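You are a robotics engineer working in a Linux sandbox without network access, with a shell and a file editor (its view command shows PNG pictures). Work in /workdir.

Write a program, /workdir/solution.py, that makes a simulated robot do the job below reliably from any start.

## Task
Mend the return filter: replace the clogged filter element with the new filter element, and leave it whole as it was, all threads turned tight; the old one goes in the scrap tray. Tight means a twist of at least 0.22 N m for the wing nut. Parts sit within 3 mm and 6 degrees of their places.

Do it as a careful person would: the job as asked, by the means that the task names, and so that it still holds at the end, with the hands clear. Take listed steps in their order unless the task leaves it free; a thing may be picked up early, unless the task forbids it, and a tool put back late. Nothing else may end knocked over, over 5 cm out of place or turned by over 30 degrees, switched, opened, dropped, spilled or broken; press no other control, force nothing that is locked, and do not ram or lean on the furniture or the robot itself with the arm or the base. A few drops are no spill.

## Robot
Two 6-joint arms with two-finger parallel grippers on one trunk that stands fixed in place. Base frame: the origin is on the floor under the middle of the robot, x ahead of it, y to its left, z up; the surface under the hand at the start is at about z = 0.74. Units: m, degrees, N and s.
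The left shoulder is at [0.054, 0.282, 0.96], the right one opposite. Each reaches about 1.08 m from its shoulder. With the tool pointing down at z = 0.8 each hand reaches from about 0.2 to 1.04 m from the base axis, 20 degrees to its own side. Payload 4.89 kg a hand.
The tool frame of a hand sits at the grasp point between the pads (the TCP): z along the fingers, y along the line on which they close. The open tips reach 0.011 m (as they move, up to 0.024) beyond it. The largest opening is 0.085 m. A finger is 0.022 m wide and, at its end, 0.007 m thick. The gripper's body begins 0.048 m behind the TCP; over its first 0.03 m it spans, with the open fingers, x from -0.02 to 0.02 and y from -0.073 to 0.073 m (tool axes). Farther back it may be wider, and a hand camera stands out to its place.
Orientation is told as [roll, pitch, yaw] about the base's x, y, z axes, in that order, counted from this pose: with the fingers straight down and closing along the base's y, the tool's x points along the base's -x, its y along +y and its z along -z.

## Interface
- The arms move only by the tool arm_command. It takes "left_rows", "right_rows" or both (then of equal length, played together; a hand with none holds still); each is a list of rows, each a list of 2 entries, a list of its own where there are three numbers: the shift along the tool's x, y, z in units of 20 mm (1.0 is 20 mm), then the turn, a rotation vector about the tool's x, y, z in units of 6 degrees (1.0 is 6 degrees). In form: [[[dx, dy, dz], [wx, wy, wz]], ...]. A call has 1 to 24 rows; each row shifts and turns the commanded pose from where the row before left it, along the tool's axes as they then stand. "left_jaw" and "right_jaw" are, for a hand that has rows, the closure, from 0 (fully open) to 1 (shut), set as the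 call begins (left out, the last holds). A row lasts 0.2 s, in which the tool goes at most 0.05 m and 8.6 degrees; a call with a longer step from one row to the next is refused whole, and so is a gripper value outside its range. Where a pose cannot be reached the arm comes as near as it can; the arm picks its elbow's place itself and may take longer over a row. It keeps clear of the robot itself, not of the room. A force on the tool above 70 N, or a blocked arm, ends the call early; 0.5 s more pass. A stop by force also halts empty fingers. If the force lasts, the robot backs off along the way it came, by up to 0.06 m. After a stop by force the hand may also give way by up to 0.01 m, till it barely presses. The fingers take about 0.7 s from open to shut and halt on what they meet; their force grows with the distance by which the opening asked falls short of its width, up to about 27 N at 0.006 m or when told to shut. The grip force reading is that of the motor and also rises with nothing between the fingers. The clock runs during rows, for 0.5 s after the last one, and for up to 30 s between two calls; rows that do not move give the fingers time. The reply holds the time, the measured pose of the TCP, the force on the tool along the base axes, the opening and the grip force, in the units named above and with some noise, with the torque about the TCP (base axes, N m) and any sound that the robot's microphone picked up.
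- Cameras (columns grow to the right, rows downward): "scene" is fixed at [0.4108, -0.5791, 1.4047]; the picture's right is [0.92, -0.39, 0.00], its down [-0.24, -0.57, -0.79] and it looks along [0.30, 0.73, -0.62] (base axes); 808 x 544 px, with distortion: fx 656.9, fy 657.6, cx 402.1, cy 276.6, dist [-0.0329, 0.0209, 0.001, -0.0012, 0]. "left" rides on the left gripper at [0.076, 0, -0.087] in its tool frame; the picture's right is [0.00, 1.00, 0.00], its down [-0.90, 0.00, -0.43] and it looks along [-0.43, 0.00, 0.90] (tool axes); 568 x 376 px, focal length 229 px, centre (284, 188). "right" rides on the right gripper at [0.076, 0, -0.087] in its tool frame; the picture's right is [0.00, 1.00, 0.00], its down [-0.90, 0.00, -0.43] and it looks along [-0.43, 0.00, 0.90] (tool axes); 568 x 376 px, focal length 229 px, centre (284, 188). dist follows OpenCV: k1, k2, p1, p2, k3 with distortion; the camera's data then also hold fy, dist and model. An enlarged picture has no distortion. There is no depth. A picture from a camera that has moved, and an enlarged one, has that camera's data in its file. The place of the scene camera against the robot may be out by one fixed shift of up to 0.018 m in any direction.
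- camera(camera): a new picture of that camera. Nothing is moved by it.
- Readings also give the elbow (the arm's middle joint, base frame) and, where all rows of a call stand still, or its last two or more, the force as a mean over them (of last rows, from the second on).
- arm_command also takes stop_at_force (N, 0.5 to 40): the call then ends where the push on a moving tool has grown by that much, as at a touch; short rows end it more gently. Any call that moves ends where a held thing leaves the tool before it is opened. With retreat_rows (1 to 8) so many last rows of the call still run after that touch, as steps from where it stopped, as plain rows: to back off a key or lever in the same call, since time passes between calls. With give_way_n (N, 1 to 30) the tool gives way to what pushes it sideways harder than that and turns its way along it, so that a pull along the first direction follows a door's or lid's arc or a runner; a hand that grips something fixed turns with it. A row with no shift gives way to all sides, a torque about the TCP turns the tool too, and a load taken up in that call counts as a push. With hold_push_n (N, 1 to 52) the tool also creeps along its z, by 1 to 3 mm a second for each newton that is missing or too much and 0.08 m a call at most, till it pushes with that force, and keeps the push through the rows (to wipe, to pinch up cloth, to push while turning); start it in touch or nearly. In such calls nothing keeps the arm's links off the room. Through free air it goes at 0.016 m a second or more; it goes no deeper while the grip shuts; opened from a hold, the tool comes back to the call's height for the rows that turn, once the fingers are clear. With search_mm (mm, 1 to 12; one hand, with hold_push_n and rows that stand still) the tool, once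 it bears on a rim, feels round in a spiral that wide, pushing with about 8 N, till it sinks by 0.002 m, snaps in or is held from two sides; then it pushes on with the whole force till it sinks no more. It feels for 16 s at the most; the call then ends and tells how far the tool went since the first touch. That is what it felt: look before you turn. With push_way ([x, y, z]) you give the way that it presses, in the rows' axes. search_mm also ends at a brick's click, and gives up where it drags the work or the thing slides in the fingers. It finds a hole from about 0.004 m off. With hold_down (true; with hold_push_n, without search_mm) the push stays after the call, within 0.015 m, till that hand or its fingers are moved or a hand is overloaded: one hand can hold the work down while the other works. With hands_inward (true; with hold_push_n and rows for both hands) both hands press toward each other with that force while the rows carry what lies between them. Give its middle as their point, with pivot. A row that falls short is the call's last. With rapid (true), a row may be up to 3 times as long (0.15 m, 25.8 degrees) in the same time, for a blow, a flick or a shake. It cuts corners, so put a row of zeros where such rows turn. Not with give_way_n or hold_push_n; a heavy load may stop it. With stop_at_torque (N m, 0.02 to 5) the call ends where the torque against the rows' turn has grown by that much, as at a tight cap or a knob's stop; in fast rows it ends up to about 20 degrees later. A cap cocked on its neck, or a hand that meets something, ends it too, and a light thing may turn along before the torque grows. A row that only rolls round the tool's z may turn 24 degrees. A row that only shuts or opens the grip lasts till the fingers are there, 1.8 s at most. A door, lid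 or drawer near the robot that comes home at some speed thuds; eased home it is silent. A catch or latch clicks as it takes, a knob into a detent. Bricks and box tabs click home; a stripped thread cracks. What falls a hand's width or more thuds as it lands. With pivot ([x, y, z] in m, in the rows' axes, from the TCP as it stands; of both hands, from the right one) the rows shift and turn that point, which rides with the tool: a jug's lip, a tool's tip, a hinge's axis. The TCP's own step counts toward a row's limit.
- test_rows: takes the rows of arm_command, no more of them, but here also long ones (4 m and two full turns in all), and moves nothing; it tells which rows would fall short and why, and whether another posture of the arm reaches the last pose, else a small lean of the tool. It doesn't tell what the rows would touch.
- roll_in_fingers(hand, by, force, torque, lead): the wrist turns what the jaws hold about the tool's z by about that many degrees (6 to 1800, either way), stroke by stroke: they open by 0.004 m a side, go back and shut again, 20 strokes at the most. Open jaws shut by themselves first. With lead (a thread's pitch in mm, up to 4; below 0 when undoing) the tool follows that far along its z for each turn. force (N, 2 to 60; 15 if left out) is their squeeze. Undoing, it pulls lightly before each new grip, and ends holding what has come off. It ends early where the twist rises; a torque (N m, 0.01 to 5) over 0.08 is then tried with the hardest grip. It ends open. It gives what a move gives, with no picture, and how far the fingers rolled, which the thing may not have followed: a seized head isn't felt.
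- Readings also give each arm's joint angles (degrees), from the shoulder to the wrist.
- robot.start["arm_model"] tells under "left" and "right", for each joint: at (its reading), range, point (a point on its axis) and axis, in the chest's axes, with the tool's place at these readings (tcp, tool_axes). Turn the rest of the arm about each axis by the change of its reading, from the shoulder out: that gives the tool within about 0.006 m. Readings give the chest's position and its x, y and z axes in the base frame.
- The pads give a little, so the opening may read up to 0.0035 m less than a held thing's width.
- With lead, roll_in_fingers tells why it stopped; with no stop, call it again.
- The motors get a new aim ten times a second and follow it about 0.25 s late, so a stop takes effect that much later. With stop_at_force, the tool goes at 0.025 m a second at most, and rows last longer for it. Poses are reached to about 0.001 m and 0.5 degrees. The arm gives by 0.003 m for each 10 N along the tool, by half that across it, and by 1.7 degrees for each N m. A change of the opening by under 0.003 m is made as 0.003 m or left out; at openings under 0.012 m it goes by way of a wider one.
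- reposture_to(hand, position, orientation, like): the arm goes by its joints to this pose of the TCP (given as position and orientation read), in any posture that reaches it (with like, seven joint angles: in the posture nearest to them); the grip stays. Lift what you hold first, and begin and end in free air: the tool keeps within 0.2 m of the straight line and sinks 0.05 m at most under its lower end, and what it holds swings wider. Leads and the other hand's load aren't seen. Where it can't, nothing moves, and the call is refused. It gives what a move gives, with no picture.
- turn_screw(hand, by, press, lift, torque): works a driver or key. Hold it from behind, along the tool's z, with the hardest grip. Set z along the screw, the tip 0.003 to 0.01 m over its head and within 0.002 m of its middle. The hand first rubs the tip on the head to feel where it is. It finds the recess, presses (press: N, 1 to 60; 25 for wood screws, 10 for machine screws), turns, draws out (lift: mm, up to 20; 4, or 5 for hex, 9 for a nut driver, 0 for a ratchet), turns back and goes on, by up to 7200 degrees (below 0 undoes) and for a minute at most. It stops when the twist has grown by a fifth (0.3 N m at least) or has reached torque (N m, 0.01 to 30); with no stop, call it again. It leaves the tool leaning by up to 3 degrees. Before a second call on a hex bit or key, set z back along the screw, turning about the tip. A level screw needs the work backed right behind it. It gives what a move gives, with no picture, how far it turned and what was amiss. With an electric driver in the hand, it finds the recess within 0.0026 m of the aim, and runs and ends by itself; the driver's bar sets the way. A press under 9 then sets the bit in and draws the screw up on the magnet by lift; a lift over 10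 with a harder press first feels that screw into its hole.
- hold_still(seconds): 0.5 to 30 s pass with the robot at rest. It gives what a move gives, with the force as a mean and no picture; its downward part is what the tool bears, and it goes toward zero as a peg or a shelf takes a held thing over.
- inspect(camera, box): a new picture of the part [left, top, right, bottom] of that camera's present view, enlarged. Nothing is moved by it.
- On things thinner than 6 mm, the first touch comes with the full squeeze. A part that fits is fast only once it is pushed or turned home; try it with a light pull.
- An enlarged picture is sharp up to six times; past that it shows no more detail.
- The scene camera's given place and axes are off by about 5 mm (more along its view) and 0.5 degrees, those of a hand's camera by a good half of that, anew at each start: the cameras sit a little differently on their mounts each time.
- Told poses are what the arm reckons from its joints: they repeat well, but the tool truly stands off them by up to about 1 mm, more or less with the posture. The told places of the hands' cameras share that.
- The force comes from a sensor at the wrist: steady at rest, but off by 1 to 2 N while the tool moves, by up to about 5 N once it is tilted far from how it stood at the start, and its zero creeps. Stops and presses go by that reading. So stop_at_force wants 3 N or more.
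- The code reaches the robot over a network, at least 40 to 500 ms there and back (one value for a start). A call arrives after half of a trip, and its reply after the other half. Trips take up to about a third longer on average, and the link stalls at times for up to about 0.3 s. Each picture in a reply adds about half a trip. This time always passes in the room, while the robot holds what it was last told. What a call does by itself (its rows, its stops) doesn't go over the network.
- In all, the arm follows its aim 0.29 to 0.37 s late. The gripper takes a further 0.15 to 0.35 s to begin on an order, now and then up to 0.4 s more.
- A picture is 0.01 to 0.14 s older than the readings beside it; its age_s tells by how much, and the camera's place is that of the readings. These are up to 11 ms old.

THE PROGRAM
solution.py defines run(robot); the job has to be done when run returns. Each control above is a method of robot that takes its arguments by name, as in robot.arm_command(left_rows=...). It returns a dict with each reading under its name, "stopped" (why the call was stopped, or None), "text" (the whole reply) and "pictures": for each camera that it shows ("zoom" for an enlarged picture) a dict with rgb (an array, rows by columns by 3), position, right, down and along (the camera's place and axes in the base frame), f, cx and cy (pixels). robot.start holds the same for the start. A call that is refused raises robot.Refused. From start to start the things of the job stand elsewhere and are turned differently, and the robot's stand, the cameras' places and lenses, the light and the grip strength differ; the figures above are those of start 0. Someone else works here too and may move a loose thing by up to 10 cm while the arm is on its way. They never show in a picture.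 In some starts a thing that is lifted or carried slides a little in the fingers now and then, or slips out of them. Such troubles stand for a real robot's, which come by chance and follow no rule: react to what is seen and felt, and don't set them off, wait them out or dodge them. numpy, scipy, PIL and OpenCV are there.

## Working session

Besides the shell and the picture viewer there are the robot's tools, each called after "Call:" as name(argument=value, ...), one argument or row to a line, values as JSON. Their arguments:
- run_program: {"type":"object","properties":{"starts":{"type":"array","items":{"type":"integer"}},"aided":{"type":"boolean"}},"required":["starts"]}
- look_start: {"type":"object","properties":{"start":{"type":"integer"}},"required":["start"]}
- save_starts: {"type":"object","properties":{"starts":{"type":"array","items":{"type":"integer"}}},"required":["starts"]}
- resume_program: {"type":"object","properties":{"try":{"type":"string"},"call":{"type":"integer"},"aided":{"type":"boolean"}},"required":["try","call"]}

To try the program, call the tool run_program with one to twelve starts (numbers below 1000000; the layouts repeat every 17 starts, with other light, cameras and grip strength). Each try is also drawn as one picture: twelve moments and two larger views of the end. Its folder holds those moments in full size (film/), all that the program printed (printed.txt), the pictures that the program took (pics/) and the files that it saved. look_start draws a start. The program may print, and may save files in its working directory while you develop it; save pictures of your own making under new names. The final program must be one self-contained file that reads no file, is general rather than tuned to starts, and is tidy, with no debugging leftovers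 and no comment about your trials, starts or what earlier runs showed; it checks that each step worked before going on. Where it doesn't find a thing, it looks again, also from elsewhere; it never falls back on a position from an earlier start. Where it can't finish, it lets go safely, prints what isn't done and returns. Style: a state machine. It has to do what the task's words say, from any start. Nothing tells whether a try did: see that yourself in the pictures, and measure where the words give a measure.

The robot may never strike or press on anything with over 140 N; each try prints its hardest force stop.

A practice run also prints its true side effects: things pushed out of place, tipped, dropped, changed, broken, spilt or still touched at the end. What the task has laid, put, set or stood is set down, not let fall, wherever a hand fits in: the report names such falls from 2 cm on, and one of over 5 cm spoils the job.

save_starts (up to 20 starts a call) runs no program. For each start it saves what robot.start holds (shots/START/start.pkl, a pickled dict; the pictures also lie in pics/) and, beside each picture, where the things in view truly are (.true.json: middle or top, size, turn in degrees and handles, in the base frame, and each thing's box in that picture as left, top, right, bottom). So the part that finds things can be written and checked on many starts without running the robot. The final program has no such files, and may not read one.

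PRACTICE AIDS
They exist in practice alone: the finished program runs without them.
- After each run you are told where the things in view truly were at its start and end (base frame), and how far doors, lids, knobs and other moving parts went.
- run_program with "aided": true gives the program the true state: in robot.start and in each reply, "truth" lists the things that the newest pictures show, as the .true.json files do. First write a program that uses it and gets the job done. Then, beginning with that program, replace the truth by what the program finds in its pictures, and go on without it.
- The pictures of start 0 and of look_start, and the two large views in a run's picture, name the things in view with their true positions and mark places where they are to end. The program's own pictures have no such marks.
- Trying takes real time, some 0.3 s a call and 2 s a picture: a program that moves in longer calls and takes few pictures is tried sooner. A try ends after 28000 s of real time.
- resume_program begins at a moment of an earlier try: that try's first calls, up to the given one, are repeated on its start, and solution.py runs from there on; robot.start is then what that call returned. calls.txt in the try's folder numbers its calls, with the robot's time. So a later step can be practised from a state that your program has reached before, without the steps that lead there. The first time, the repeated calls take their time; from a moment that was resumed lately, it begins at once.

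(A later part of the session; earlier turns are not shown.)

View /tmp/m.png

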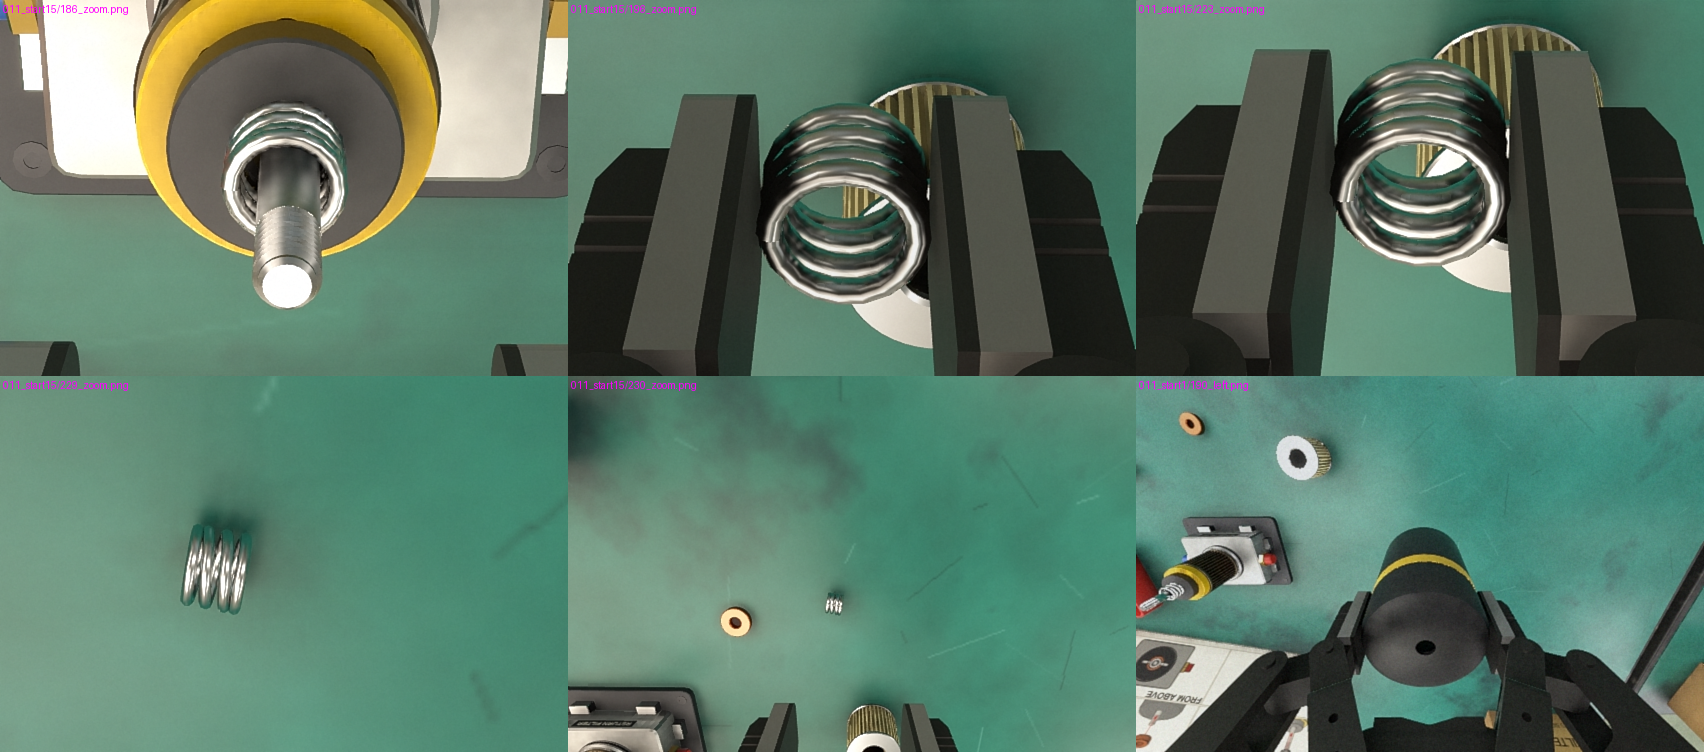

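```bash
cd /workdir && wc -l dev/core.py && sed -n 1,420p dev/core.py
```

```text
1010 dev/core.py
"""Mend the return filter.

The filter is a stack of round parts on an upright stud, held by a wing nut. The nearer arm
undoes the nut, lays the parts out on the table, puts the clogged element in the scrap tray
and builds the stack up again around the new one. The other arm helps with what is out of
reach. Parts are found in the hand cameras' pictures by their circular edges.

Lengths are in metres, angles in degrees and places in the base frame, unless noted.
"""

import math
from collections import namedtuple
from enum import Enum, auto

import cv2
import numpy as np
from scipy import ndimage, optimize
from scipy.spatial.transform import Rotation

# ---------------------------------------------------------------- the work

UP = np.array([0.0, 0.0, 1.0])
TABLE = 0.74
STUD_TIP = TABLE + 0.141
CLEAR = STUD_TIP + 0.02       # what the hand carries travels above this level
TRAY_FLOOR = TABLE + 0.004
TRAY_RIM = TABLE + 0.035
PITCH = 0.00125               # of the stud's thread
THREAD = 0.008                # how far the nut runs from its seat till it is off
WING_SPAN = 0.042
TIGHT = 0.36                  # N m: well over what is asked, well under what strips
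BARE = 0.06                   # radius of bare table that a part is laid out on

# face: height of the top face over the part's foot; seat: height of the foot over the table
# when the part is in place; grip: height of the fingertips over the foot; rings: circular
# edges as (radius, depth under the face, half that shows), in millimetres.
Part = namedtuple("Part", "name width face seat grip rings")
ALL, NEAR, FAR = 0, 1, -1
ELEMENT_RINGS = ((21.88, 0, ALL), (22.3, 0.45, NEAR), (10.45, 0, ALL), (9.4, 1, FAR))
OLD = Part("clogged filter element", 0.0446, 0.044, 0.045, 0.029, ELEMENT_RINGS)
NEW = OLD._replace(name="new filter element")
BYPASS = Part("bypass disc", 0.0422, 0.008, 0.089, 0.0015,
              ((20.55, 0, ALL), (21.05, 0.5, NEAR), (5.65, 0, ALL), (4.4, 1.2, FAR)))
MAGNET = Part("magnet ring", 0.032, 0.008, 0.097, 0.0015,
              ((15.55, 0, ALL), (16, 0.5, NEAR), (5.6, 0, ALL), (4.5, 1.1, FAR)))
SPRING = Part("element spring", 0.018, 0.012, 0.105, 0.0015,
              ((8.8, 1.1, ALL), (6.7, 1.1, ALL)))
HOUSING = Part("filter housing", 0.0588, 0.085, 0.038, 0.053,
               ((28.1, 1.15, ALL), (4.47, 0, ALL)))
COLLAR = Part("sealing collar", 0.0228, 0.007, 0.123, 0.0015,
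              ((11.05, 0, ALL), (11.5, 0.45, NEAR), (5.15, 0, ALL), (4.35, 0.8, FAR)))
NUT = Part("wing nut", 0.017, 0.011, 0.130, 0.003,
           ((8.05, 0, ALL), (8.5, 0.5, NEAR), (5.03, 0, ALL), (4.2, 0.8, FAR)))
OVER_ELEMENT = [BYPASS, MAGNET, SPRING, HOUSING, COLLAR, NUT]
STUD_RINGS = ((2.72, 0, ALL), (3.6, 0.9, NEAR))
FILTER_RINGS = ((2.72, 0, ALL), (5.03, 0, ALL), (8.05, 0, ALL), (11.05, 11, NEAR),
                (28.1, 19.15, ALL))
# One wing's upper edge, from the hub out and back, in millimetres from the hub's face.
WING = ((8, 1.7, 0.7), (13, 1.7, 8), (19.6, 1.7, 8),
        (19.6, -1.7, 8), (13, -1.7, 8), (8, -1.7, 0.7))


class Setback(Exception):
    """A step went wrong, and is to be tried again from a safe state."""


def at_level(point, z):
    return np.array([point[0], point[1], z])


def apart(a, b):
    """Distance in the horizontal plane."""
    return np.linalg.norm(np.asarray(a)[..., :2] - np.asarray(b)[..., :2], axis=-1)


def turned(axis, degrees):
    return Rotation.from_rotvec(axis * math.radians(degrees)).as_matrix()


def half_turn_near(angle, wanted):
    """The angle, give or take half turns, that lies nearest to the wanted one."""
    return wanted + (angle - wanted + 90) % 180 - 90


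# ---------------------------------------------------------------- seeing

Fit = namedtuple("Fit", "centre tilt score")
GOOD_FIT = 0.45
UNSURE_DEPTH = np.arange(-0.016, 0.0161, 0.002)   # before a camera's mount is known


class View:
    """A picture with its camera's pose, corrected by the error of the camera's mount."""

    def __init__(self, picture, mount):
        axes = np.column_stack([picture[key] for key in ("right", "down", "along")])
        self.picture = picture
        self.place = picture["position"] + axes @ mount[:3]
        self.axes = axes @ Rotation.from_rotvec(mount[3:]).as_matrix()

    def pixels(self, points):
        local = (points - self.place) @ self.axes
        slopes = local[..., :2] / np.maximum(local[..., 2:], 1e-3)
        return self.picture["f"] * slopes + (self.picture["cx"], self.picture["cy"])

    def on_level(self, points, z):
        """Where the lines of sight through these points cross a level."""
        rays = points - self.place
        return self.place + rays * (z - self.place[2]) / rays[..., 2:]


class Plan:
    """A square around a point, redrawn from a view so that its level is true to scale."""

    def __init__(self, view, centre, half, cell=None):
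        self.view, self.centre = view, centre
        pixel = (centre - view.place) @ view.axes[:, 2] / view.picture["f"]
        self.cell = cell or max(pixel, half / 350)
        self.middle = int(half / self.cell)
        self.points = self.point(np.moveaxis(np.indices((2 * self.middle + 1,) * 2), 0, -1))
        rgb = view.picture["rgb"]
        pixels = (view.pixels(self.points) - 0.5).astype(np.float32)
        self.rgb = cv2.remap(rgb, pixels, None, cv2.INTER_CUBIC,
                             borderMode=cv2.BORDER_REPLICATE).astype(np.float32)
        self.seen = np.all((pixels >= 0) & (pixels <= np.array(rgb.shape[1::-1]) - 1), axis=-1)

    def point(self, index):
        flat = (np.asarray(index) - self.middle) * self.cell
        return self.centre + flat @ np.eye(2, 3)

    def index(self, points):
        flat = (self.view.on_level(points, self.centre[2]) - self.centre)[..., :2]
        return flat / self.cell + self.middle


class Edges:
    """The edges in a plan, kept by doubled angle so that it's no matter which side is lighter.

    An outline is a pair of arrays: points, and the ways that it runs there. Its score is
    the share of it that lies along edges.
    """

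    def __init__(self, plan, tolerance):
        self.plan = plan
        smooth = cv2.GaussianBlur(plan.rgb, (0, 0), 1.0)
        slopes = [cv2.Sobel(smooth, cv2.CV_32F, *order) for order in ((1, 0), (0, 1))]
        channel = np.argmax(np.hypot(*slopes), axis=-1)[..., None]
        dy, dx = (8 * np.take_along_axis(slope, channel, -1)[..., 0] for slope in slopes)
        grain = 16 + (np.median(np.hypot(dy, dx)[plan.seen]) if plan.seen.any() else 0)
        thin = cv2.Canny(dy.astype(np.int16), dx.astype(np.int16), 1.6 * grain, 3 * grain,
                         L2gradient=True)
        field = -self.doubled(np.dstack([dx, dy])) * ((thin > 0) & plan.seen)[..., None]
        blur = max(1.0, tolerance / plan.cell)
        self.field = cv2.GaussianBlur(field, (0, 0), blur) * blur * math.sqrt(2 * math.pi)

    @staticmethod
    def doubled(ways):
        angle = 2 * np.arctan2(ways[..., 1], ways[..., 0])
        return np.stack([np.cos(angle), np.sin(angle)], axis=-1)

    def score(self, points, ways):
        index = self.plan.index(points)
        wanted = self.doubled(self.plan.index(points + 1e-4 * ways) - index)
        return sum(ndimage.map_coordinates(self.field[..., k], index.T, order=1) @ wanted[:, k]
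                   for k in (0, 1)) / len(points)

    def scores(self, points, ways, centre, span):
        """The score of a level outline, shifted from its centre to each cell within a span."""
        home = self.plan.index(centre)
        cells = np.rint(self.plan.index(centre + points) - home).astype(int)
        reach = np.abs(cells).max()
        kernel = np.zeros((2 * reach + 1, 2 * reach + 1, 2), np.float32)
        np.add.at(kernel, tuple((cells + reach).T), self.doubled(ways) / len(points))
        scores = sum(cv2.filter2D(self.field[..., k], -1, kernel[..., k],
                                  borderType=cv2.BORDER_CONSTANT) for k in (0, 1))
        scores[apart(self.plan.points, self.plan.point(home)) > span] = -1
        return scores


def ring_outline(rings, to_camera):
    points, ways = [], []
    for radius, depth, half in rings:
        angle = np.linspace(0, 2 * math.pi, int(20 * radius), endpoint=False)
        out = np.column_stack([np.cos(angle), np.sin(angle), np.zeros_like(angle)])
        out = out[half * (out @ to_camera) >= 0]
        points.append((radius * out - depth * UP) / 1000)
        ways.append(np.cross(UP, out))
    return np.concatenate(points), np.concatenate(ways)


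def ring_size(rings):
    return max(radius + 0.7 * depth for radius, depth, _ in rings) / 1000


def fit_rings(view, rings, guess, span, drops=(0.0,), hinge=None):
    """Find a face near a guess. With several drops its height is free, with a hinge its tilt."""
    plan = Plan(view, guess, ring_size(rings) + span + 1.3 * np.abs(drops).max() + 0.003)
    edges = Edges(plan, 0.00015)
    points, ways = ring_outline(rings, view.place - guess)
    best, start = -math.inf, guess
    for drop in drops:
        scores = edges.scores(points, ways, guess - drop * UP, span)
        if scores.max() > best:
            best = scores.max()
            peak = plan.point(np.unravel_index(scores.argmax(), scores.shape))
            start = view.on_level(peak, guess[2] - drop)
    sight = (start - view.place) / (start - view.place)[2]
    moves = plan.cell * np.array([(1, 0, 0), (0, 1, 0), 5 * sight][:2 + (len(drops) > 1)])

    def pose(values):
        return start + values[:len(moves)] @ moves, 0.0 if hinge is None else values[-1]

    def misfit(values):
        centre, tilt = pose(values)
        turn = turned(hinge, tilt).T if tilt else np.eye(3)
        return -edges.score(centre + points @ turn, ways @ turn)

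    free = len(moves) + (hinge is not None)
    result = optimize.minimize(misfit, np.zeros(free), method="Nelder-Mead", options={
        "initial_simplex": np.eye(free + 1, free, -1), "xatol": 0.05, "fatol": 1e-4})
    return Fit(*pose(result.x), -result.fun)


def likely_places(view, rings, around, span):
    """A few places on a level where a face's outer edge may be, the likeliest first."""
    depth = max(rings)[1] / 1000
    rings = [(radius, 0, ALL) for radius, deep, half in rings
             if half == ALL and abs(deep / 1000 - depth) < 0.002]
    around = around - depth * UP
    plan = Plan(view, around, span + ring_size(rings), min(0.001, span / 250))
    scores = Edges(plan, 1.2 * plan.cell).scores(*ring_outline(rings, UP), around, span)
    places = []
    while len(places) < 4 and scores.max() > 0.35:
        place = plan.point(np.unravel_index(scores.argmax(), scores.shape))
        scores[apart(plan.points, place) < 0.015] = -1
        places.append(place + depth * UP)
    return places


def wing_angle(view, face):
    """The heading of the wings of the nut that has this face; None if they don't show."""
    edges = Edges(Plan(view, face + 0.008 * UP, 0.028), 0.0004)
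    corners = np.array(WING) / 1000
    lines = list(zip(corners, corners[1:]))
    points = np.concatenate([np.linspace(a, b, 16) for a, b in lines])
    ways = np.repeat([(b - a) / np.linalg.norm(b - a) for a, b in lines], 16, axis=0)
    turns = [turned(UP, angle).T for angle in range(360)]
    scores = np.array([edges.score(face + points @ turn, ways @ turn) for turn in turns])
    scores = ndimage.gaussian_filter1d(scores[:180] + scores[180:], 1.5, mode="wrap") / 2
    return float(scores.argmax()) if scores.max() > 0.25 else None


def find_tray(view, around, span):
    """The middle of the red tray's floor; None if it doesn't show."""
    plan = Plan(view, at_level(around, TRAY_RIM), span, 0.002)
    r, g, b = np.moveaxis(plan.rgb, -1, 0)
    red = plan.seen & (r > 1.5 * np.maximum(g, b) + 10) & (g - b < 0.25 * (r - b))
    labels, count = ndimage.label(ndimage.binary_opening(red))
    if not count:
        return None
    cells = np.argwhere(labels == 1 + np.bincount(labels.ravel())[1:].argmax())
    middle, sides, _ = cv2.minAreaRect(cells.astype(np.float32))
    if not 0.095 < min(sides) * plan.cell <= max(sides) * plan.cell < 0.155:
        return None
    return at_level(plan.point(middle), TRAY_FLOOR)


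def bare_table(plan):
    """Which cells of a plan show the green table top with no sharp edge on it."""
    shade = np.log(cv2.GaussianBlur(plan.rgb, (0, 0), 0.003 / plan.cell) + 20)
    slope = np.hypot(*np.gradient(shade, plan.cell, axis=(0, 1))).max(axis=-1)
    r, g, b = np.moveaxis(cv2.GaussianBlur(shade, (0, 0), 0.02 / plan.cell), -1, 0)
    return plan.seen & (slope < 30) & (g + b - 2 * r > -0.05)


def open_spots(views):
    """The spots of the table that one of the views shows with bare table all round."""
    plans = [Plan(view, np.array([0.7, 0.0, TABLE]), 0.6, 0.002) for view in views]
    room = np.max([ndimage.distance_transform_edt(np.pad(bare_table(plan), 1))[1:-1, 1:-1]
                   for plan in plans], axis=0) * plans[0].cell
    labels, _ = ndimage.label(room > BARE)
    table = labels == 1 + np.bincount(labels.ravel(), minlength=2)[1:].argmax()
    return plans[0].points[::5, ::5][table[::5, ::5]]


def solve_mount(sightings, level):
    """The error of a camera's mount that makes its sightings of one point agree.

    Returns that error, the point, and how far the sightings still miss it sideways.
    """
    def misses(values):
        for view, centre in sightings:
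            true = View(view.picture, values[:6])
            sight = true.axes @ view.axes.T @ (centre - view.place)
            miss = true.place + sight - at_level(values[6:], level)
            sight /= np.linalg.norm(sight)
            yield miss - (miss @ sight) * sight, miss @ sight

    def weighted(values):
        terms = [np.append(across / 0.00015, along / 0.0005) for across, along in misses(values)]
        return np.concatenate(terms + [values[:3] / 0.005, values[3:6] / math.radians(0.25)])

    start = np.append(np.zeros(6), sightings[0][1][:2])
    values = optimize.least_squares(weighted, start, x_scale=1e-3).x
    worst = max(np.linalg.norm(across) for across, _ in misses(values))
    return values[:6], at_level(values[6:], level), worst


# ---------------------------------------------------------------- moving

FULL_OPENING = 0.085
TOOL_DOWN = np.diag([-1.0, 1.0, -1.0])
STILL = [[0, 0, 0], [0, 0, 0]]


def finger_length(opening):
    """How far the fingertips stand beyond the TCP at an opening."""
    return math.sqrt(0.0575 ** 2 - (opening / 2 - 0.0055) ** 2) - 0.033


def reach_at(z):
    """How far from its base an arm can hold the tool upright at this height."""
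    return math.hypot(math.sqrt(0.817 ** 2 - (z - 0.718) ** 2) + 0.1, 0.127) - 0.002


class Hand:
    """One arm with its gripper and camera. The tool always points down."""

    def __init__(self, robot, side):
        self.robot, self.side, self.reply = robot, side, robot.start
        self.base = np.array(robot.start["arm_model"][side]["point"][0][:2])
        self.outward = np.sign(self.base[1])
        self.yaw = self.read("orientation")[2]
        self.mount, self.calibrated = np.zeros(6), False
        self.first_view = View(robot.start["pictures"][side], self.mount)
        self.first_pose = self.position, self.axes
        self.load = None      # the loose part in the fingers
        self.hold = None      # from the TCP to that part's foot

    def read(self, name):
        return np.array(self.reply[f"{self.side}_{name}"], float)

    @property
    def position(self):
        return self.read("position")

    @property
    def axes(self):
        turn = Rotation.from_euler("xyz", self.read("orientation"), degrees=True)
        return turn.as_matrix() @ TOOL_DOWN

    def spare_reach(self, point):
        return reach_at(point[2]) - apart(point, self.base)

    def within_reach(self, point):
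        short = min(0.0, self.spare_reach(point))
        return point + short * at_level(point[:2] - self.base, 0) / apart(point, self.base)

    def command(self, rows, jaw=None, **stops):
        orders = {f"{self.side}_rows": rows}
        if jaw is not None:
            orders[f"{self.side}_jaw"] = jaw
        self.reply = self.robot.arm_command(**orders, **stops)
        stopped = self.reply["stopped"]
        if self.load and not self.holds(self.load):
            raise Setback(f"the {self.load.name} slipped out")
        if stopped and not stops:
            raise Setback(f"the {self.side} arm was {stopped}")
        return bool(stopped)

    def move(self, target, yaw=None, step=0.035, turn_step=22.5, **stops):
        """Go straight to a point, keeping within reach. True if a stop ended the move."""
        start, turn = self.position, 0.0 if yaw is None else yaw - self.yaw
        if apart(start, target) > 0.005:
            turn_step = min(turn_step, 8.0)
        count = math.ceil(max(1, np.linalg.norm(target - start) / step, abs(turn) / turn_step))
        path = [start] + [self.within_reach(point)
                          for point in np.linspace(start, target, count + 1)[1:]]
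        askew = Rotation.from_matrix(self.axes.T @ turned(UP, self.yaw) @ TOOL_DOWN)
        askew = askew.as_rotvec(degrees=True)
        if turn or np.linalg.norm(askew) < 0.4 or apart(start, target) < 0.02:
            askew = np.zeros(3)
        rows = []
        for i in range(count):
            tool = turned(UP, self.yaw + turn * i / count) @ TOOL_DOWN
            rows.append([(tool.T @ (path[i + 1] - path[i]) / 0.02).tolist(),
                         ((askew - turn * UP) / count / 6).tolist()])
        try:
            return any(self.command(rows[i:i + 24], **stops) for i in range(0, count, 24))
        finally:
            self.yaw = self.yaw + turn
            if turn and abs(self.read("orientation")[2] - self.yaw) > 0.6:
                self.yaw = self.read("orientation")[2]

    def lift(self, height, **options):
        return self.move(self.position + height * UP, **options)

    def lower_to_touch(self, z, step):
        """Go straight down to a level at most. True if something stopped the tool."""
        touched = None
        while self.lift(z - self.position[2], step=step, stop_at_force=3.5):
            if self.position[2] < z + 0.0045 or touched and touched - self.position[2] < 0.001:
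                return True
            touched = self.position[2]
        return False

    def open(self, opening):
        self.load = None
        self.command([STILL], jaw=max(0.0, 1 - opening / FULL_OPENING))

    def close(self):
        self.command([STILL], jaw=1.0)

    def holds(self, part):
        return self.read("opening") > part.width / 2 - 0.002

    def feel(self):
        """The mean force on the tool and the torque about its axis, at rest."""
        self.command([STILL] * 4)
        return self.read("ft_force"), self.read("ft_torque")[2]
```

```bash
cd /workdir && sed -n 420,1100p dev/core.py
```

```text
        return self.read("ft_force"), self.read("ft_torque")[2]

    def picture(self):
        return View(self.robot.camera(camera=self.side)["pictures"][self.side], self.mount)

    def zoom(self, point, radius):
        """An enlarged view of what lies within a radius of a point."""
        position, axes = self.first_pose
        as_at_first = position + axes @ self.axes.T @ (point - self.position)
        angle = np.linspace(0, 2 * math.pi, 16)
        rim = np.column_stack([np.cos(angle), np.sin(angle), np.zeros_like(angle)])
        pixels = View(self.first_view.picture, self.mount).pixels(as_at_first + radius * rim)
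        whole = np.array(self.first_view.picture["rgb"].shape[1::-1])
        size = whole * np.clip((np.ptp(pixels, axis=0) / whole).max(), 1 / 6, 1)
        corner = np.clip((pixels.min(axis=0) + pixels.max(axis=0) - size) / 2, 0, whole - size)
        box = [int(value) for value in np.append(corner, corner + size)]
        return View(self.robot.inspect(camera=self.side, box=box)["pictures"]["zoom"], self.mount)

    def see(self, rings, face, span, drops=None, hinge=None):
        """Look for a face near where it is expected: the view and the best fit."""
        if drops is None:
            drops = (0.0,) if self.calibrated else UNSURE_DEPTH
        slack = span + 0.4 * np.ptp(drops) + 0.002
        view = self.zoom(face - np.mean(drops) * UP, ring_size(rings) + slack)
        return view, fit_rings(view, rings, face, span, drops, hinge)


# ---------------------------------------------------------------- the job

class State(Enum):
    SURVEY = auto()
    ALIGN = auto()
    UNDO = auto()
    STRIP = auto()
    SCRAP = auto()
    BUILD = auto()
    TIGHTEN = auto()
    CHECK = auto()
    RECOVER = auto()
    DONE = auto()


MOST_SETBACKS = 14
SURVEY_POINTS = ((0.72, 0.22), (0.55, 0.25), (0.78, 0.4), (0.78, 0.15), (0.6, 0.5))
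VANTAGES = ((0, 0, 0), (-0.07, 0, 0.1), (0, 0.14, 0.06), (0, -0.14, 0.06), (-0.2, 0, 0.1))
# The gripper as discs in the tool's plane: x, y, radius, and height over the TCP.
GRIPPER = ((0, 0.05, 0.02, 0.02), (0, -0.05, 0.02, 0.02), (0, 0.055, 0.025, 0.045),
           (0, -0.055, 0.025, 0.045), (0, 0, 0.045, 0.07), (0.076, 0, 0.035, 0.06))


class Job:
    """The state machine, and what it knows about where the parts are."""

    def __init__(self, robot):
        self.robot = robot
        self.hands = [Hand(robot, "left"), Hand(robot, "right")]
        self.main = None                  # the hand that works on the filter
        self.busy = None                  # the hand that is out over the table
        self.stud = None                  # its tip
        self.stud_fresh = False           # whether it was seen since it was last touched
        self.tray = None
        self.spots = None                 # where parts may be laid out
        self.stack = [OLD] + OVER_ELEMENT  # what is on the stud, from the bottom up
        self.lying = {}                   # the foot of each part on the table
        self.scrapped = self.tight = False

    def run(self):
        steps = {State.SURVEY: self.survey, State.ALIGN: self.align, State.UNDO: self.undo,
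                 State.STRIP: self.strip, State.SCRAP: self.scrap, State.BUILD: self.build,
                 State.TIGHTEN: self.tighten, State.CHECK: self.check,
                 State.RECOVER: self.recover}
        state, setbacks = State.SURVEY, 0
        while state is not State.DONE:
            try:
                state = steps[state]() or self.next_state()
            except (Setback, self.robot.Refused) as setback:
                print(f"{state.name}: {setback}")
                state, setbacks = State.RECOVER, setbacks + 1
                if setbacks > MOST_SETBACKS:
                    self.give_up()
                    return
        print("The filter is mended, and the clogged element is in the scrap tray.")

    def next_state(self):
        if self.main is None:
            return State.SURVEY
        if not self.main.calibrated:
            return State.ALIGN
        if OLD in self.stack:
            return State.UNDO if NUT in self.stack else State.STRIP
        if not self.scrapped:
            return State.SCRAP
        if NUT not in self.stack:
            return State.BUILD
        return State.CHECK if self.tight else State.TIGHTEN

    # ------------------------------------------------------------ states

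    def survey(self):
        """Find the filter, the new element, the tray and room on the table."""
        views = [hand.first_view for hand in self.hands]
        middle = np.array([0.75, 0.0])
        filters, elements, trays = [], [], []
        for x, y in SURVEY_POINTS:
            for hand in self.hands:
                self.busy = hand
                hand.move(np.array([x, y * hand.outward, 1.1]), yaw=0)
                view = hand.picture()
                views.append(view)
                filters += self.scan(hand, view, FILTER_RINGS, at_level(middle, STUD_TIP), 0.5)
                elements += self.scan(hand, view, NEW.rings, at_level(middle, TABLE + NEW.face), 0.5)
                tray = find_tray(view, middle, 0.55)
                if tray is not None:
                    trays.append((apart(tray, view.place), tray))
            if filters and elements and trays:
                break
        else:
            raise Setback("the filter, the new element or the tray is not to be seen")
        self.stud = at_level(max(filters, key=lambda fit: fit.score).centre, STUD_TIP)
        self.lying[NEW] = at_level(max(elements, key=lambda fit: fit.score).centre, TABLE)
        self.tray = min(trays, key=lambda entry: entry[0])[1]
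        self.spots = open_spots(views)
        self.main = max(self.hands, key=lambda hand: hand.spare_reach(self.stud))
        self.busy = self.other(self.main)

    def align(self):
        """Learn how the main hand's camera sits, and with that where the stud is."""
        self.stud = self.calibrate(self.use(self.main), FILTER_RINGS, self.stud)
        self.stud_fresh = True

    def undo(self):
        """Run the wing nut off by half turns, and lay it out."""
        hand = self.use(self.main)
        foot = self.come_to_nut(hand)
        for _ in range(20):
            self.grip_nut(hand, foot, -50)
            foot = self.turn_nut(hand, foot, max(90.0, hand.yaw + 45))
            if foot[2] > TABLE + NUT.seat + THREAD - 0.0012 and not self.nut_on_thread(hand):
                self.lift_off(hand, NUT, foot)
                self.lay_out(hand)
                return
        raise Setback("the wing nut doesn't come off")

    def strip(self):
        """Take the top part off the stud, and lay it out unless it is the old element."""
        hand, part = self.use(self.main), self.stack[-1]
        foot = at_level(self.stud, TABLE + part.seat)
        self.travel(hand, self.stud, yaw=0)
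        hand.open(part.width + 0.02)
        self.find_stud(hand)
        _, fit = hand.see(part.rings, foot + part.face * UP, 0.003)
        foot = at_level(fit.centre if fit.score > GOOD_FIT else self.stud, foot[2])
        self.grasp(hand, part, foot)
        self.lift_off(hand, part, foot)
        if part is not OLD:
            self.lay_out(hand)

    def scrap(self):
        """Stand the old element in the tray."""
        hand = self.main
        if hand.spare_reach(self.tray + 0.1 * UP) < 0.015:
            hand = max(self.hands, key=lambda hand: hand.spare_reach(self.tray))
        self.fetch(hand, OLD)
        self.find_tray(hand)
        self.set_down(hand, self.tray)
        self.locate(hand, OLD)
        self.note_if_scrapped()
        if not self.scrapped:
            raise Setback("the old element isn't in the tray")

    def build(self):
        """Put the next part on the stud."""
        part = ([NEW] + OVER_ELEMENT)[len(self.stack)]
        if not self.stud_fresh:
            self.travel(self.use(self.main), self.stud, yaw=0)
            self.find_stud(self.main)
        hand = self.main
        self.fetch(hand, part)
        self.travel(hand, self.stud, yaw=90 if part is NUT else None)
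        if not self.check_hold(hand):
            raise Setback(f"the {part.name} sits askew in the fingers")
        if part is NUT:
            self.start_nut(hand)
            return
        self.thread(hand, TABLE + part.seat)
        hand.open(part.width + 0.02)
        self.stack.append(part)
        self.travel(hand, self.stud)
        self.find_stud(hand)

    def tighten(self):
        """Run the wing nut down by half turns, and pull it tight."""
        hand = self.use(self.main)
        foot = self.come_to_nut(hand)
        for _ in range(22):
            idle = self.grip_nut(hand, foot, 50)
            nearly = foot[2] < TABLE + NUT.seat + 0.002
            end = min(-90.0, hand.yaw - 45)
            foot = self.turn_nut(hand, foot, end, turn_step=10 if nearly else 22.5,
                                 stop_at_torque=0.12)
            if hand.yaw > end + 1 or abs(hand.read("ft_torque")[2] - idle) > 0.12:
                while 0.05 < (twist := abs(hand.feel()[1] - idle)) < TIGHT and hand.yaw > -140:
                    hand.lift(0, yaw=hand.yaw - np.clip(40 * (TIGHT - twist), 2.5, 8))
                if twist >= TIGHT:
                    self.tight = True
                    hand.open(WING_SPAN + 0.013)
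                    return
        raise Setback("the wing nut doesn't get tight")

    def check(self):
        """See that the filter stands as it did and the old element is in the tray."""
        hand = self.use(self.main)
        self.travel(hand, self.stud)
        _, fit = hand.see(FILTER_RINGS, self.stud, 0.004)
        if fit.score < GOOD_FIT:
            self.tight = False
            raise Setback("the filter doesn't look as it did")
        self.retire(hand)
        return State.DONE

    def recover(self):
        """Get the hand empty and clear, and find out where a lost part went."""
        hand = self.busy
        hand.reply = self.robot.hold_still(seconds=1.5)
        part, self.stud_fresh = hand.load, False
        if part and hand.holds(part):
            self.rise(hand)
            self.lay_out(hand)
            return
        lost_at = at_level(hand.position, TABLE)
        hand.open(part.width + 0.02 if part else max(0.055, hand.read("opening") + 0.015))
        self.rise(hand)
        if part:
            self.lying[part] = lost_at
            if apart(lost_at, self.stud) < 0.03 and self.is_on_stud(hand, part):
                del self.lying[part]
                self.stack.append(part)
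            else:
                self.locate(hand, part)
                self.note_if_scrapped()

    def give_up(self):
        """Set down what is held, get the hands clear and say what is left to do."""
        for hand in self.hands:
            try:
                if hand.load:
                    hand.load = None
                    hand.lower_to_touch(TABLE + 0.02, 0.003)
                hand.open(min(FULL_OPENING, max(0.055, hand.read("opening") + 0.015)))
                self.retire(hand)
            except (Setback, self.robot.Refused) as setback:
                print(f"The {hand.side} hand could not be got clear: {setback}")
        if not self.scrapped:
            print("Not done: the clogged filter element isn't in the scrap tray.")
        for part in [NEW] + OVER_ELEMENT:
            if part not in self.stack:
                print(f"Not done: the {part.name} isn't in its place.")
        if not self.tight:
            print("Not done: the wing nut hasn't been tightened.")

    # ------------------------------------------------------------ getting about

    def other(self, hand):
        return self.hands[1 - self.hands.index(hand)]

    def use(self, hand):
        if self.busy is not hand:
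            self.retire(self.busy)
            self.busy = hand
        return hand

    def retire(self, hand):
        self.rise(hand)
        hand.move(np.array([0.5, 0.42 * hand.outward, 1.05]), yaw=0)

    @staticmethod
    def travel_level(hand):
        return CLEAR + max(0.027, -hand.hold[2] if hand.load else 0)

    def rise(self, hand):
        if hand.position[2] < self.travel_level(hand) - 0.003:
            hand.lift(self.travel_level(hand) - hand.position[2], step=0.025)

    def travel(self, hand, point, yaw=None, higher=0.0):
        """Go over a point, at a level where nothing is in the way."""
        self.rise(hand)
        hand.move(at_level(point, self.travel_level(hand) + higher), yaw)

    # ------------------------------------------------------------ finding things

    def calibrate(self, hand, rings, face):
        """Look at a face from several sides to learn the camera's mount; returns its place."""
        sightings = []
        for yaw, higher in ((0, 0.07), (0, 0), (80, 0), (-80, 0)):
            self.travel(hand, face, higher=higher)
            hand.lift(0, yaw=yaw)
            view, fit = hand.see(rings, face, 0.014)
            if fit.score < GOOD_FIT:
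                continue
            sightings.append((view, fit.centre))
            hand.mount, face, miss = solve_mount(sightings, face[2])
        if len(sightings) < 4 or miss > 0.0007:
            hand.mount = np.zeros(6)
            raise Setback(f"the {hand.side} camera's views don't agree")
        hand.calibrated = True
        return face

    @staticmethod
    def scan(hand, view, rings, around, span, taken=()):
        """Good fits from close looks at the likely places in a view, other than taken ones."""
        places = [place for place in likely_places(view, rings, around, span)
                  if all(apart(place, foot) > 0.015 for foot in taken)]
        for place in places:
            _, fit = hand.see(rings, place, 0.006 if hand.calibrated else 0.012)
            if fit.score > GOOD_FIT:
                return [fit]
        return []

    def locate(self, hand, part):
        """Find a part on the table, first where it was and then round about."""
        face = self.lying[part] + part.face * UP
        taken = [foot for other, foot in self.lying.items() if other is not part] + [self.stud]
        if self.scrapped:
            taken.append(self.old_foot)
        for x, y, higher in VANTAGES:
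            self.travel(hand, face + (x, y, 0), yaw=0, higher=higher)
            _, fit = hand.see(part.rings, face, 0.014)
            if fit.score < GOOD_FIT:
                span = 0.3 if higher else 0.14
                fits = self.scan(hand, hand.zoom(face, span), part.rings, face, span, taken)
                if not fits:
                    continue
                fit = fits[0]
            self.lying[part] = at_level(fit.centre, self.lying[part][2])
            return
        raise Setback(f"the {part.name} is not to be seen")

    def find_stud(self, hand):
        for span in (0.003, 0.012):
            _, fit = hand.see(STUD_RINGS, self.stud, span)
            if fit.score > GOOD_FIT:
                self.stud, self.stud_fresh = fit.centre, True
                return
        raise Setback("the stud is not to be seen")

    def find_tray(self, hand):
        """Get over the tray, looking again until it is where it was last seen."""
        for x, y, higher in VANTAGES:
            for _ in range(3):
                self.travel(hand, self.tray + (x, y, 0), yaw=0, higher=higher)
                tray = find_tray(hand.picture(), self.tray, 0.3)
                if tray is None:
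                    break
                moved, self.tray = apart(tray, self.tray), tray
                if moved < 0.015:
                    return
        raise Setback("the scrap tray is not to be seen")

    def is_on_stud(self, hand, part):
        self.travel(hand, self.stud, yaw=0)
        foot = TABLE + part.seat + (THREAD if part is NUT else 0)
        return hand.see(part.rings, at_level(self.stud, foot + part.face), 0.004)[1].score > GOOD_FIT

    def note_if_scrapped(self):
        if OLD in self.lying and apart(self.lying[OLD], self.tray) < 0.045:
            self.old_foot, self.scrapped = self.lying.pop(OLD), True

    # ------------------------------------------------------------ picking and placing

    def fetch(self, hand, part):
        """Get a loose part into this hand, by way of the other one if it is out of reach."""
        other = self.other(hand)
        for _ in range(5):
            if other.load is part:
                self.lay_out(other, within=self.hands)
            if hand.load is not part:
                grasp = self.lying[part] + 0.07 * UP
                near = hand.spare_reach(grasp) > min(0.01, other.spare_reach(grasp))
                self.pick(self.use(hand if near else other), part)
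            if hand.load is part:
                return
        raise Setback(f"the {part.name} can't be reached")

    def pick(self, hand, part):
        """Take a part from the table, unless it turns out to lie beyond this hand's reach."""
        self.rise(hand)
        hand.open(part.width + 0.02)
        self.locate(hand, part)
        foot = self.lying[part]
        if not hand.calibrated:
            foot = self.calibrate(hand, part.rings, foot + part.face * UP) - part.face * UP
        if hand.spare_reach(foot + 0.05 * UP) < -0.003:
            return
        yaws = range(-90, 91, 15)
        if part is NUT:
            wings = self.wings(hand, foot)
            yaws = [yaw for yaw in (wings - 180, wings) if abs(yaw) < 130]
        yaw = max(yaws, key=lambda yaw: min(0.012, self.clearance(part, foot, yaw)) - 2e-5 * abs(yaw))
        self.travel(hand, foot, yaw)
        hand.move(foot + (part.face + 0.045) * UP)
        _, fit = hand.see(part.rings, foot + part.face * UP, 0.006)
        if fit.score < GOOD_FIT:
            raise Setback(f"the {part.name} is no longer where it was")
        foot = at_level(fit.centre, foot[2])
        self.grasp(hand, part, foot)
        del self.lying[part]
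        self.take_load(hand, part, foot)
        self.rise(hand)

    def clearance(self, part, foot, yaw):
        """How near the gripper comes to other things when it takes a part at this yaw."""
        things = [(self.stud, 0.075, TABLE + 0.05), (self.stud, 0.03, STUD_TIP),
                  (self.tray, 0.085, TRAY_RIM)]
        things += [(place, (WING_SPAN if other is NUT else other.width) / 2, TABLE + other.face + 0.008)
                   for other, place in self.lying.items() if other is not part]
        length = finger_length(part.width)
        fingers = [(0, side * (part.width / 2 + 0.013), 0.012, -length) for side in (1, -1)]
        tool = turned(UP, yaw) @ TOOL_DOWN
        return min((apart(foot + tool @ (x, y, 0), place) - radius - size
                    for x, y, radius, height in fingers + list(GRIPPER)
                    for place, size, top in things
                    if foot[2] + part.grip + length + height < top + 0.005), default=1.0)

    @staticmethod
    def grasp(hand, part, foot):
        """Bring the open fingers down around a part, and close them on it."""
        target = foot + (part.grip + finger_length(part.width)) * UP
        above = target + (part.face - part.grip + 0.004) * UP
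        hand.move(above)
        if hand.move(target, step=0.004, stop_at_force=6):
            raise Setback(f"something is in the way at the {part.name}")
        hand.close()
        if abs(hand.read("opening") - part.width) > 0.003:
            raise Setback(f"the fingers didn't close on the {part.name}")

    @staticmethod
    def take_load(hand, part, foot):
        hand.load, hand.hold = part, (foot[2] - hand.position[2]) * UP

    def lift_off(self, hand, part, foot):
        """Draw the gripped part straight up off the stud."""
        self.take_load(hand, self.stack.pop(), foot)
        self.stud_fresh = False
        hand.lift(0.02, step=0.005)
        self.rise(hand)

    def check_hold(self, hand):
        """See how the load sits in the fingers now. False if it sits askew or doesn't show."""
        part = hand.load
        face = hand.position + hand.hold + part.face * UP
        slack = hand.hold[2] + part.face + finger_length(part.width)
        drops = np.arange(-0.002, min(slack, 0.02), 0.001)
        view, fit = hand.see(part.rings, face, 0.005, drops, hinge=hand.axes[:, 1])
        if fit.score < GOOD_FIT:
            return False
        upright = abs(fit.tilt) < 1.0 + 0.05 / part.width
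        if upright:
            fit = fit_rings(view, part.rings, fit.centre, 0.001, (-0.0003, 0.0003))
        hand.hold = fit.centre - part.face * UP - hand.position
        return upright

    def lay_out(self, hand, within=None):
        """Set the load down on a bare spot near the filter, well within the hands' reach."""
        part = hand.load
        cost = apart(self.spots, self.stud)
        cost += 20 * np.maximum(0, 0.16 - cost)
        for other, foot in self.lying.items():
            gap = 0.15 if HOUSING in (part, other) else 0.11 if {OLD, NEW} & {part, other} else 0.09
            cost += 20 * np.maximum(0, gap - apart(self.spots, foot))
        cost += 20 * np.maximum(0, 0.15 - apart(self.spots, self.tray))
        for user in within or {hand, self.main}:
            cost += 5 * np.maximum(0, apart(self.spots, user.base) + 0.11 - reach_at(CLEAR))
        for _ in range(min(6, len(cost))):
            spot = self.spots[cost.argmin()]
            self.travel(hand, spot)
            plan = Plan(hand.picture(), spot, 0.06, 0.002)
            if bare_table(plan)[apart(plan.points, spot) < 0.025].all():
                self.set_down(hand, spot)
                return
            cost[apart(self.spots, spot) < 0.08] = math.inf
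        raise Setback(f"there is no room for the {part.name}")

    def set_down(self, hand, spot):
        """Lower the load until it stands on a spot, and let go."""
        part = hand.load
        self.travel(hand, spot)
        self.check_hold(hand)
        slack = hand.hold[2] + part.face + finger_length(part.width)
        target = spot - hand.hold
        hand.move(target + (min(slack, 0.02) + 0.006) * UP, step=0.03)
        hand.lower_to_touch(target[2] - 0.005, 0.0018)
        foot = hand.position + hand.hold
        if not -0.004 < foot[2] - spot[2] < slack + 0.003:
            raise Setback(f"the {part.name} didn't come to stand")
        self.lying[part] = at_level(foot, foot[2] if abs(foot[2] - spot[2]) < 0.002 else spot[2])
        hand.open(part.width + 0.02)

    # ------------------------------------------------------------ work on the stud

    def thread(self, hand, seat):
        """Lower the load over the stud to its seat, easing it aside where it catches."""
        part = hand.load
        aim = self.stud - hand.hold
        end = seat - hand.hold[2]
        self.stud_fresh = False
        hand.move(aim + 0.011 * UP)
        idle, _ = hand.feel()
        hand.move(aim + 0.005 * UP)
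        for _ in range(5):
            entered = max(aim[2] - 0.008, end - 0.004)
            caught = hand.position[2] > entered and hand.lower_to_touch(entered, 0.0015)
            if not caught and hand.position[2] > end + 0.01:
                caught = hand.lower_to_touch(end + 0.008, 0.003)
            if not caught:
                hand.lower_to_touch(end - 0.004, 0.0015)
            if abs(hand.position[2] - end) < (0.0025 if part is NUT else 0.0018):
                return
            hand.lift(-0.001)
            push = at_level(hand.feel()[0] - idle, 0)
            if np.linalg.norm(push) < 0.6:
                break
            hand.move(hand.position + 0.004 * UP + 0.0006 * push / np.linalg.norm(push))
        raise Setback(f"the {part.name} doesn't go down on the stud")

    def wings(self, hand, foot):
        face = foot + NUT.face * UP
        angle = wing_angle(hand.zoom(face + 0.004 * UP, 0.028), face)
        if angle is None:
            raise Setback("the nut's wings are not to be seen")
        return angle

    def come_to_nut(self, hand):
        """Get the open hand over the nut on the stud; returns the nut's foot."""
        hand.open(WING_SPAN + 0.013)
        if apart(hand.position, self.stud) > 0.005:
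            self.travel(hand, self.stud)
        drops = np.arange(-THREAD - 0.002, 0.0011, 0.001)
        _, fit = hand.see(NUT.rings, self.stud, 0.003, drops)
        if fit.score < GOOD_FIT:
            raise Setback("the wing nut is not to be seen on the stud")
        return at_level(self.stud, max(TABLE + NUT.seat, fit.centre[2] - NUT.face))

    def grip_nut(self, hand, foot, near_yaw):
        """Take the nut by its hub with the wings along the pads; returns the idle torque."""
        hand.open(WING_SPAN + 0.013)
        yaw = half_turn_near(self.wings(hand, foot), near_yaw)
        target = foot + (NUT.grip + finger_length(NUT.width)) * UP
        if hand.position[2] > target[2] + 0.004:
            hand.move(target + 0.012 * UP)
            if hand.move(target, step=0.004, stop_at_force=6):
                raise Setback("something is in the way at the wing nut")
        hand.move(target, yaw)
        idle = hand.read("ft_torque")[2]
        hand.close()
        if abs(hand.read("opening") - NUT.width) > 0.003:
            raise Setback("the fingers didn't close on the wing nut")
        return idle

    @staticmethod
    def turn_nut(hand, foot, yaw, **options):
        """Turn the gripped nut to a yaw, following its thread; returns its foot then."""
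        before = hand.yaw
        lowest = TABLE + NUT.seat - foot[2]
        hand.lift(max(lowest, PITCH * (yaw - before) / 360), yaw=yaw, **options)
        return foot + max(lowest, PITCH * (hand.yaw - before) / 360) * UP

    @staticmethod
    def nut_on_thread(hand):
        """Whether the gripped nut resists a light pull. If so, the pull is taken back."""
        idle, _ = hand.feel()
        pulled = 0.0
        while pulled < 0.004:
            hand.lift(0.0011)
            pulled += 0.0011
            if hand.feel()[0][2] - idle[2] < -2.0:
                hand.lift(-pulled)
                return True
        return False

    def start_nut(self, hand):
        """Set the nut on the stud's tip and turn it until the thread holds it."""
        self.thread(hand, TABLE + NUT.seat + THREAD)
        hand.lift(-0.0008)
        self.turn_nut(hand, hand.position + hand.hold, -90)
        hand.lift(0.0008)
        hand.open(WING_SPAN + 0.013)
        self.stack.append(NUT)


def run(robot):
    Job(robot).run()
```

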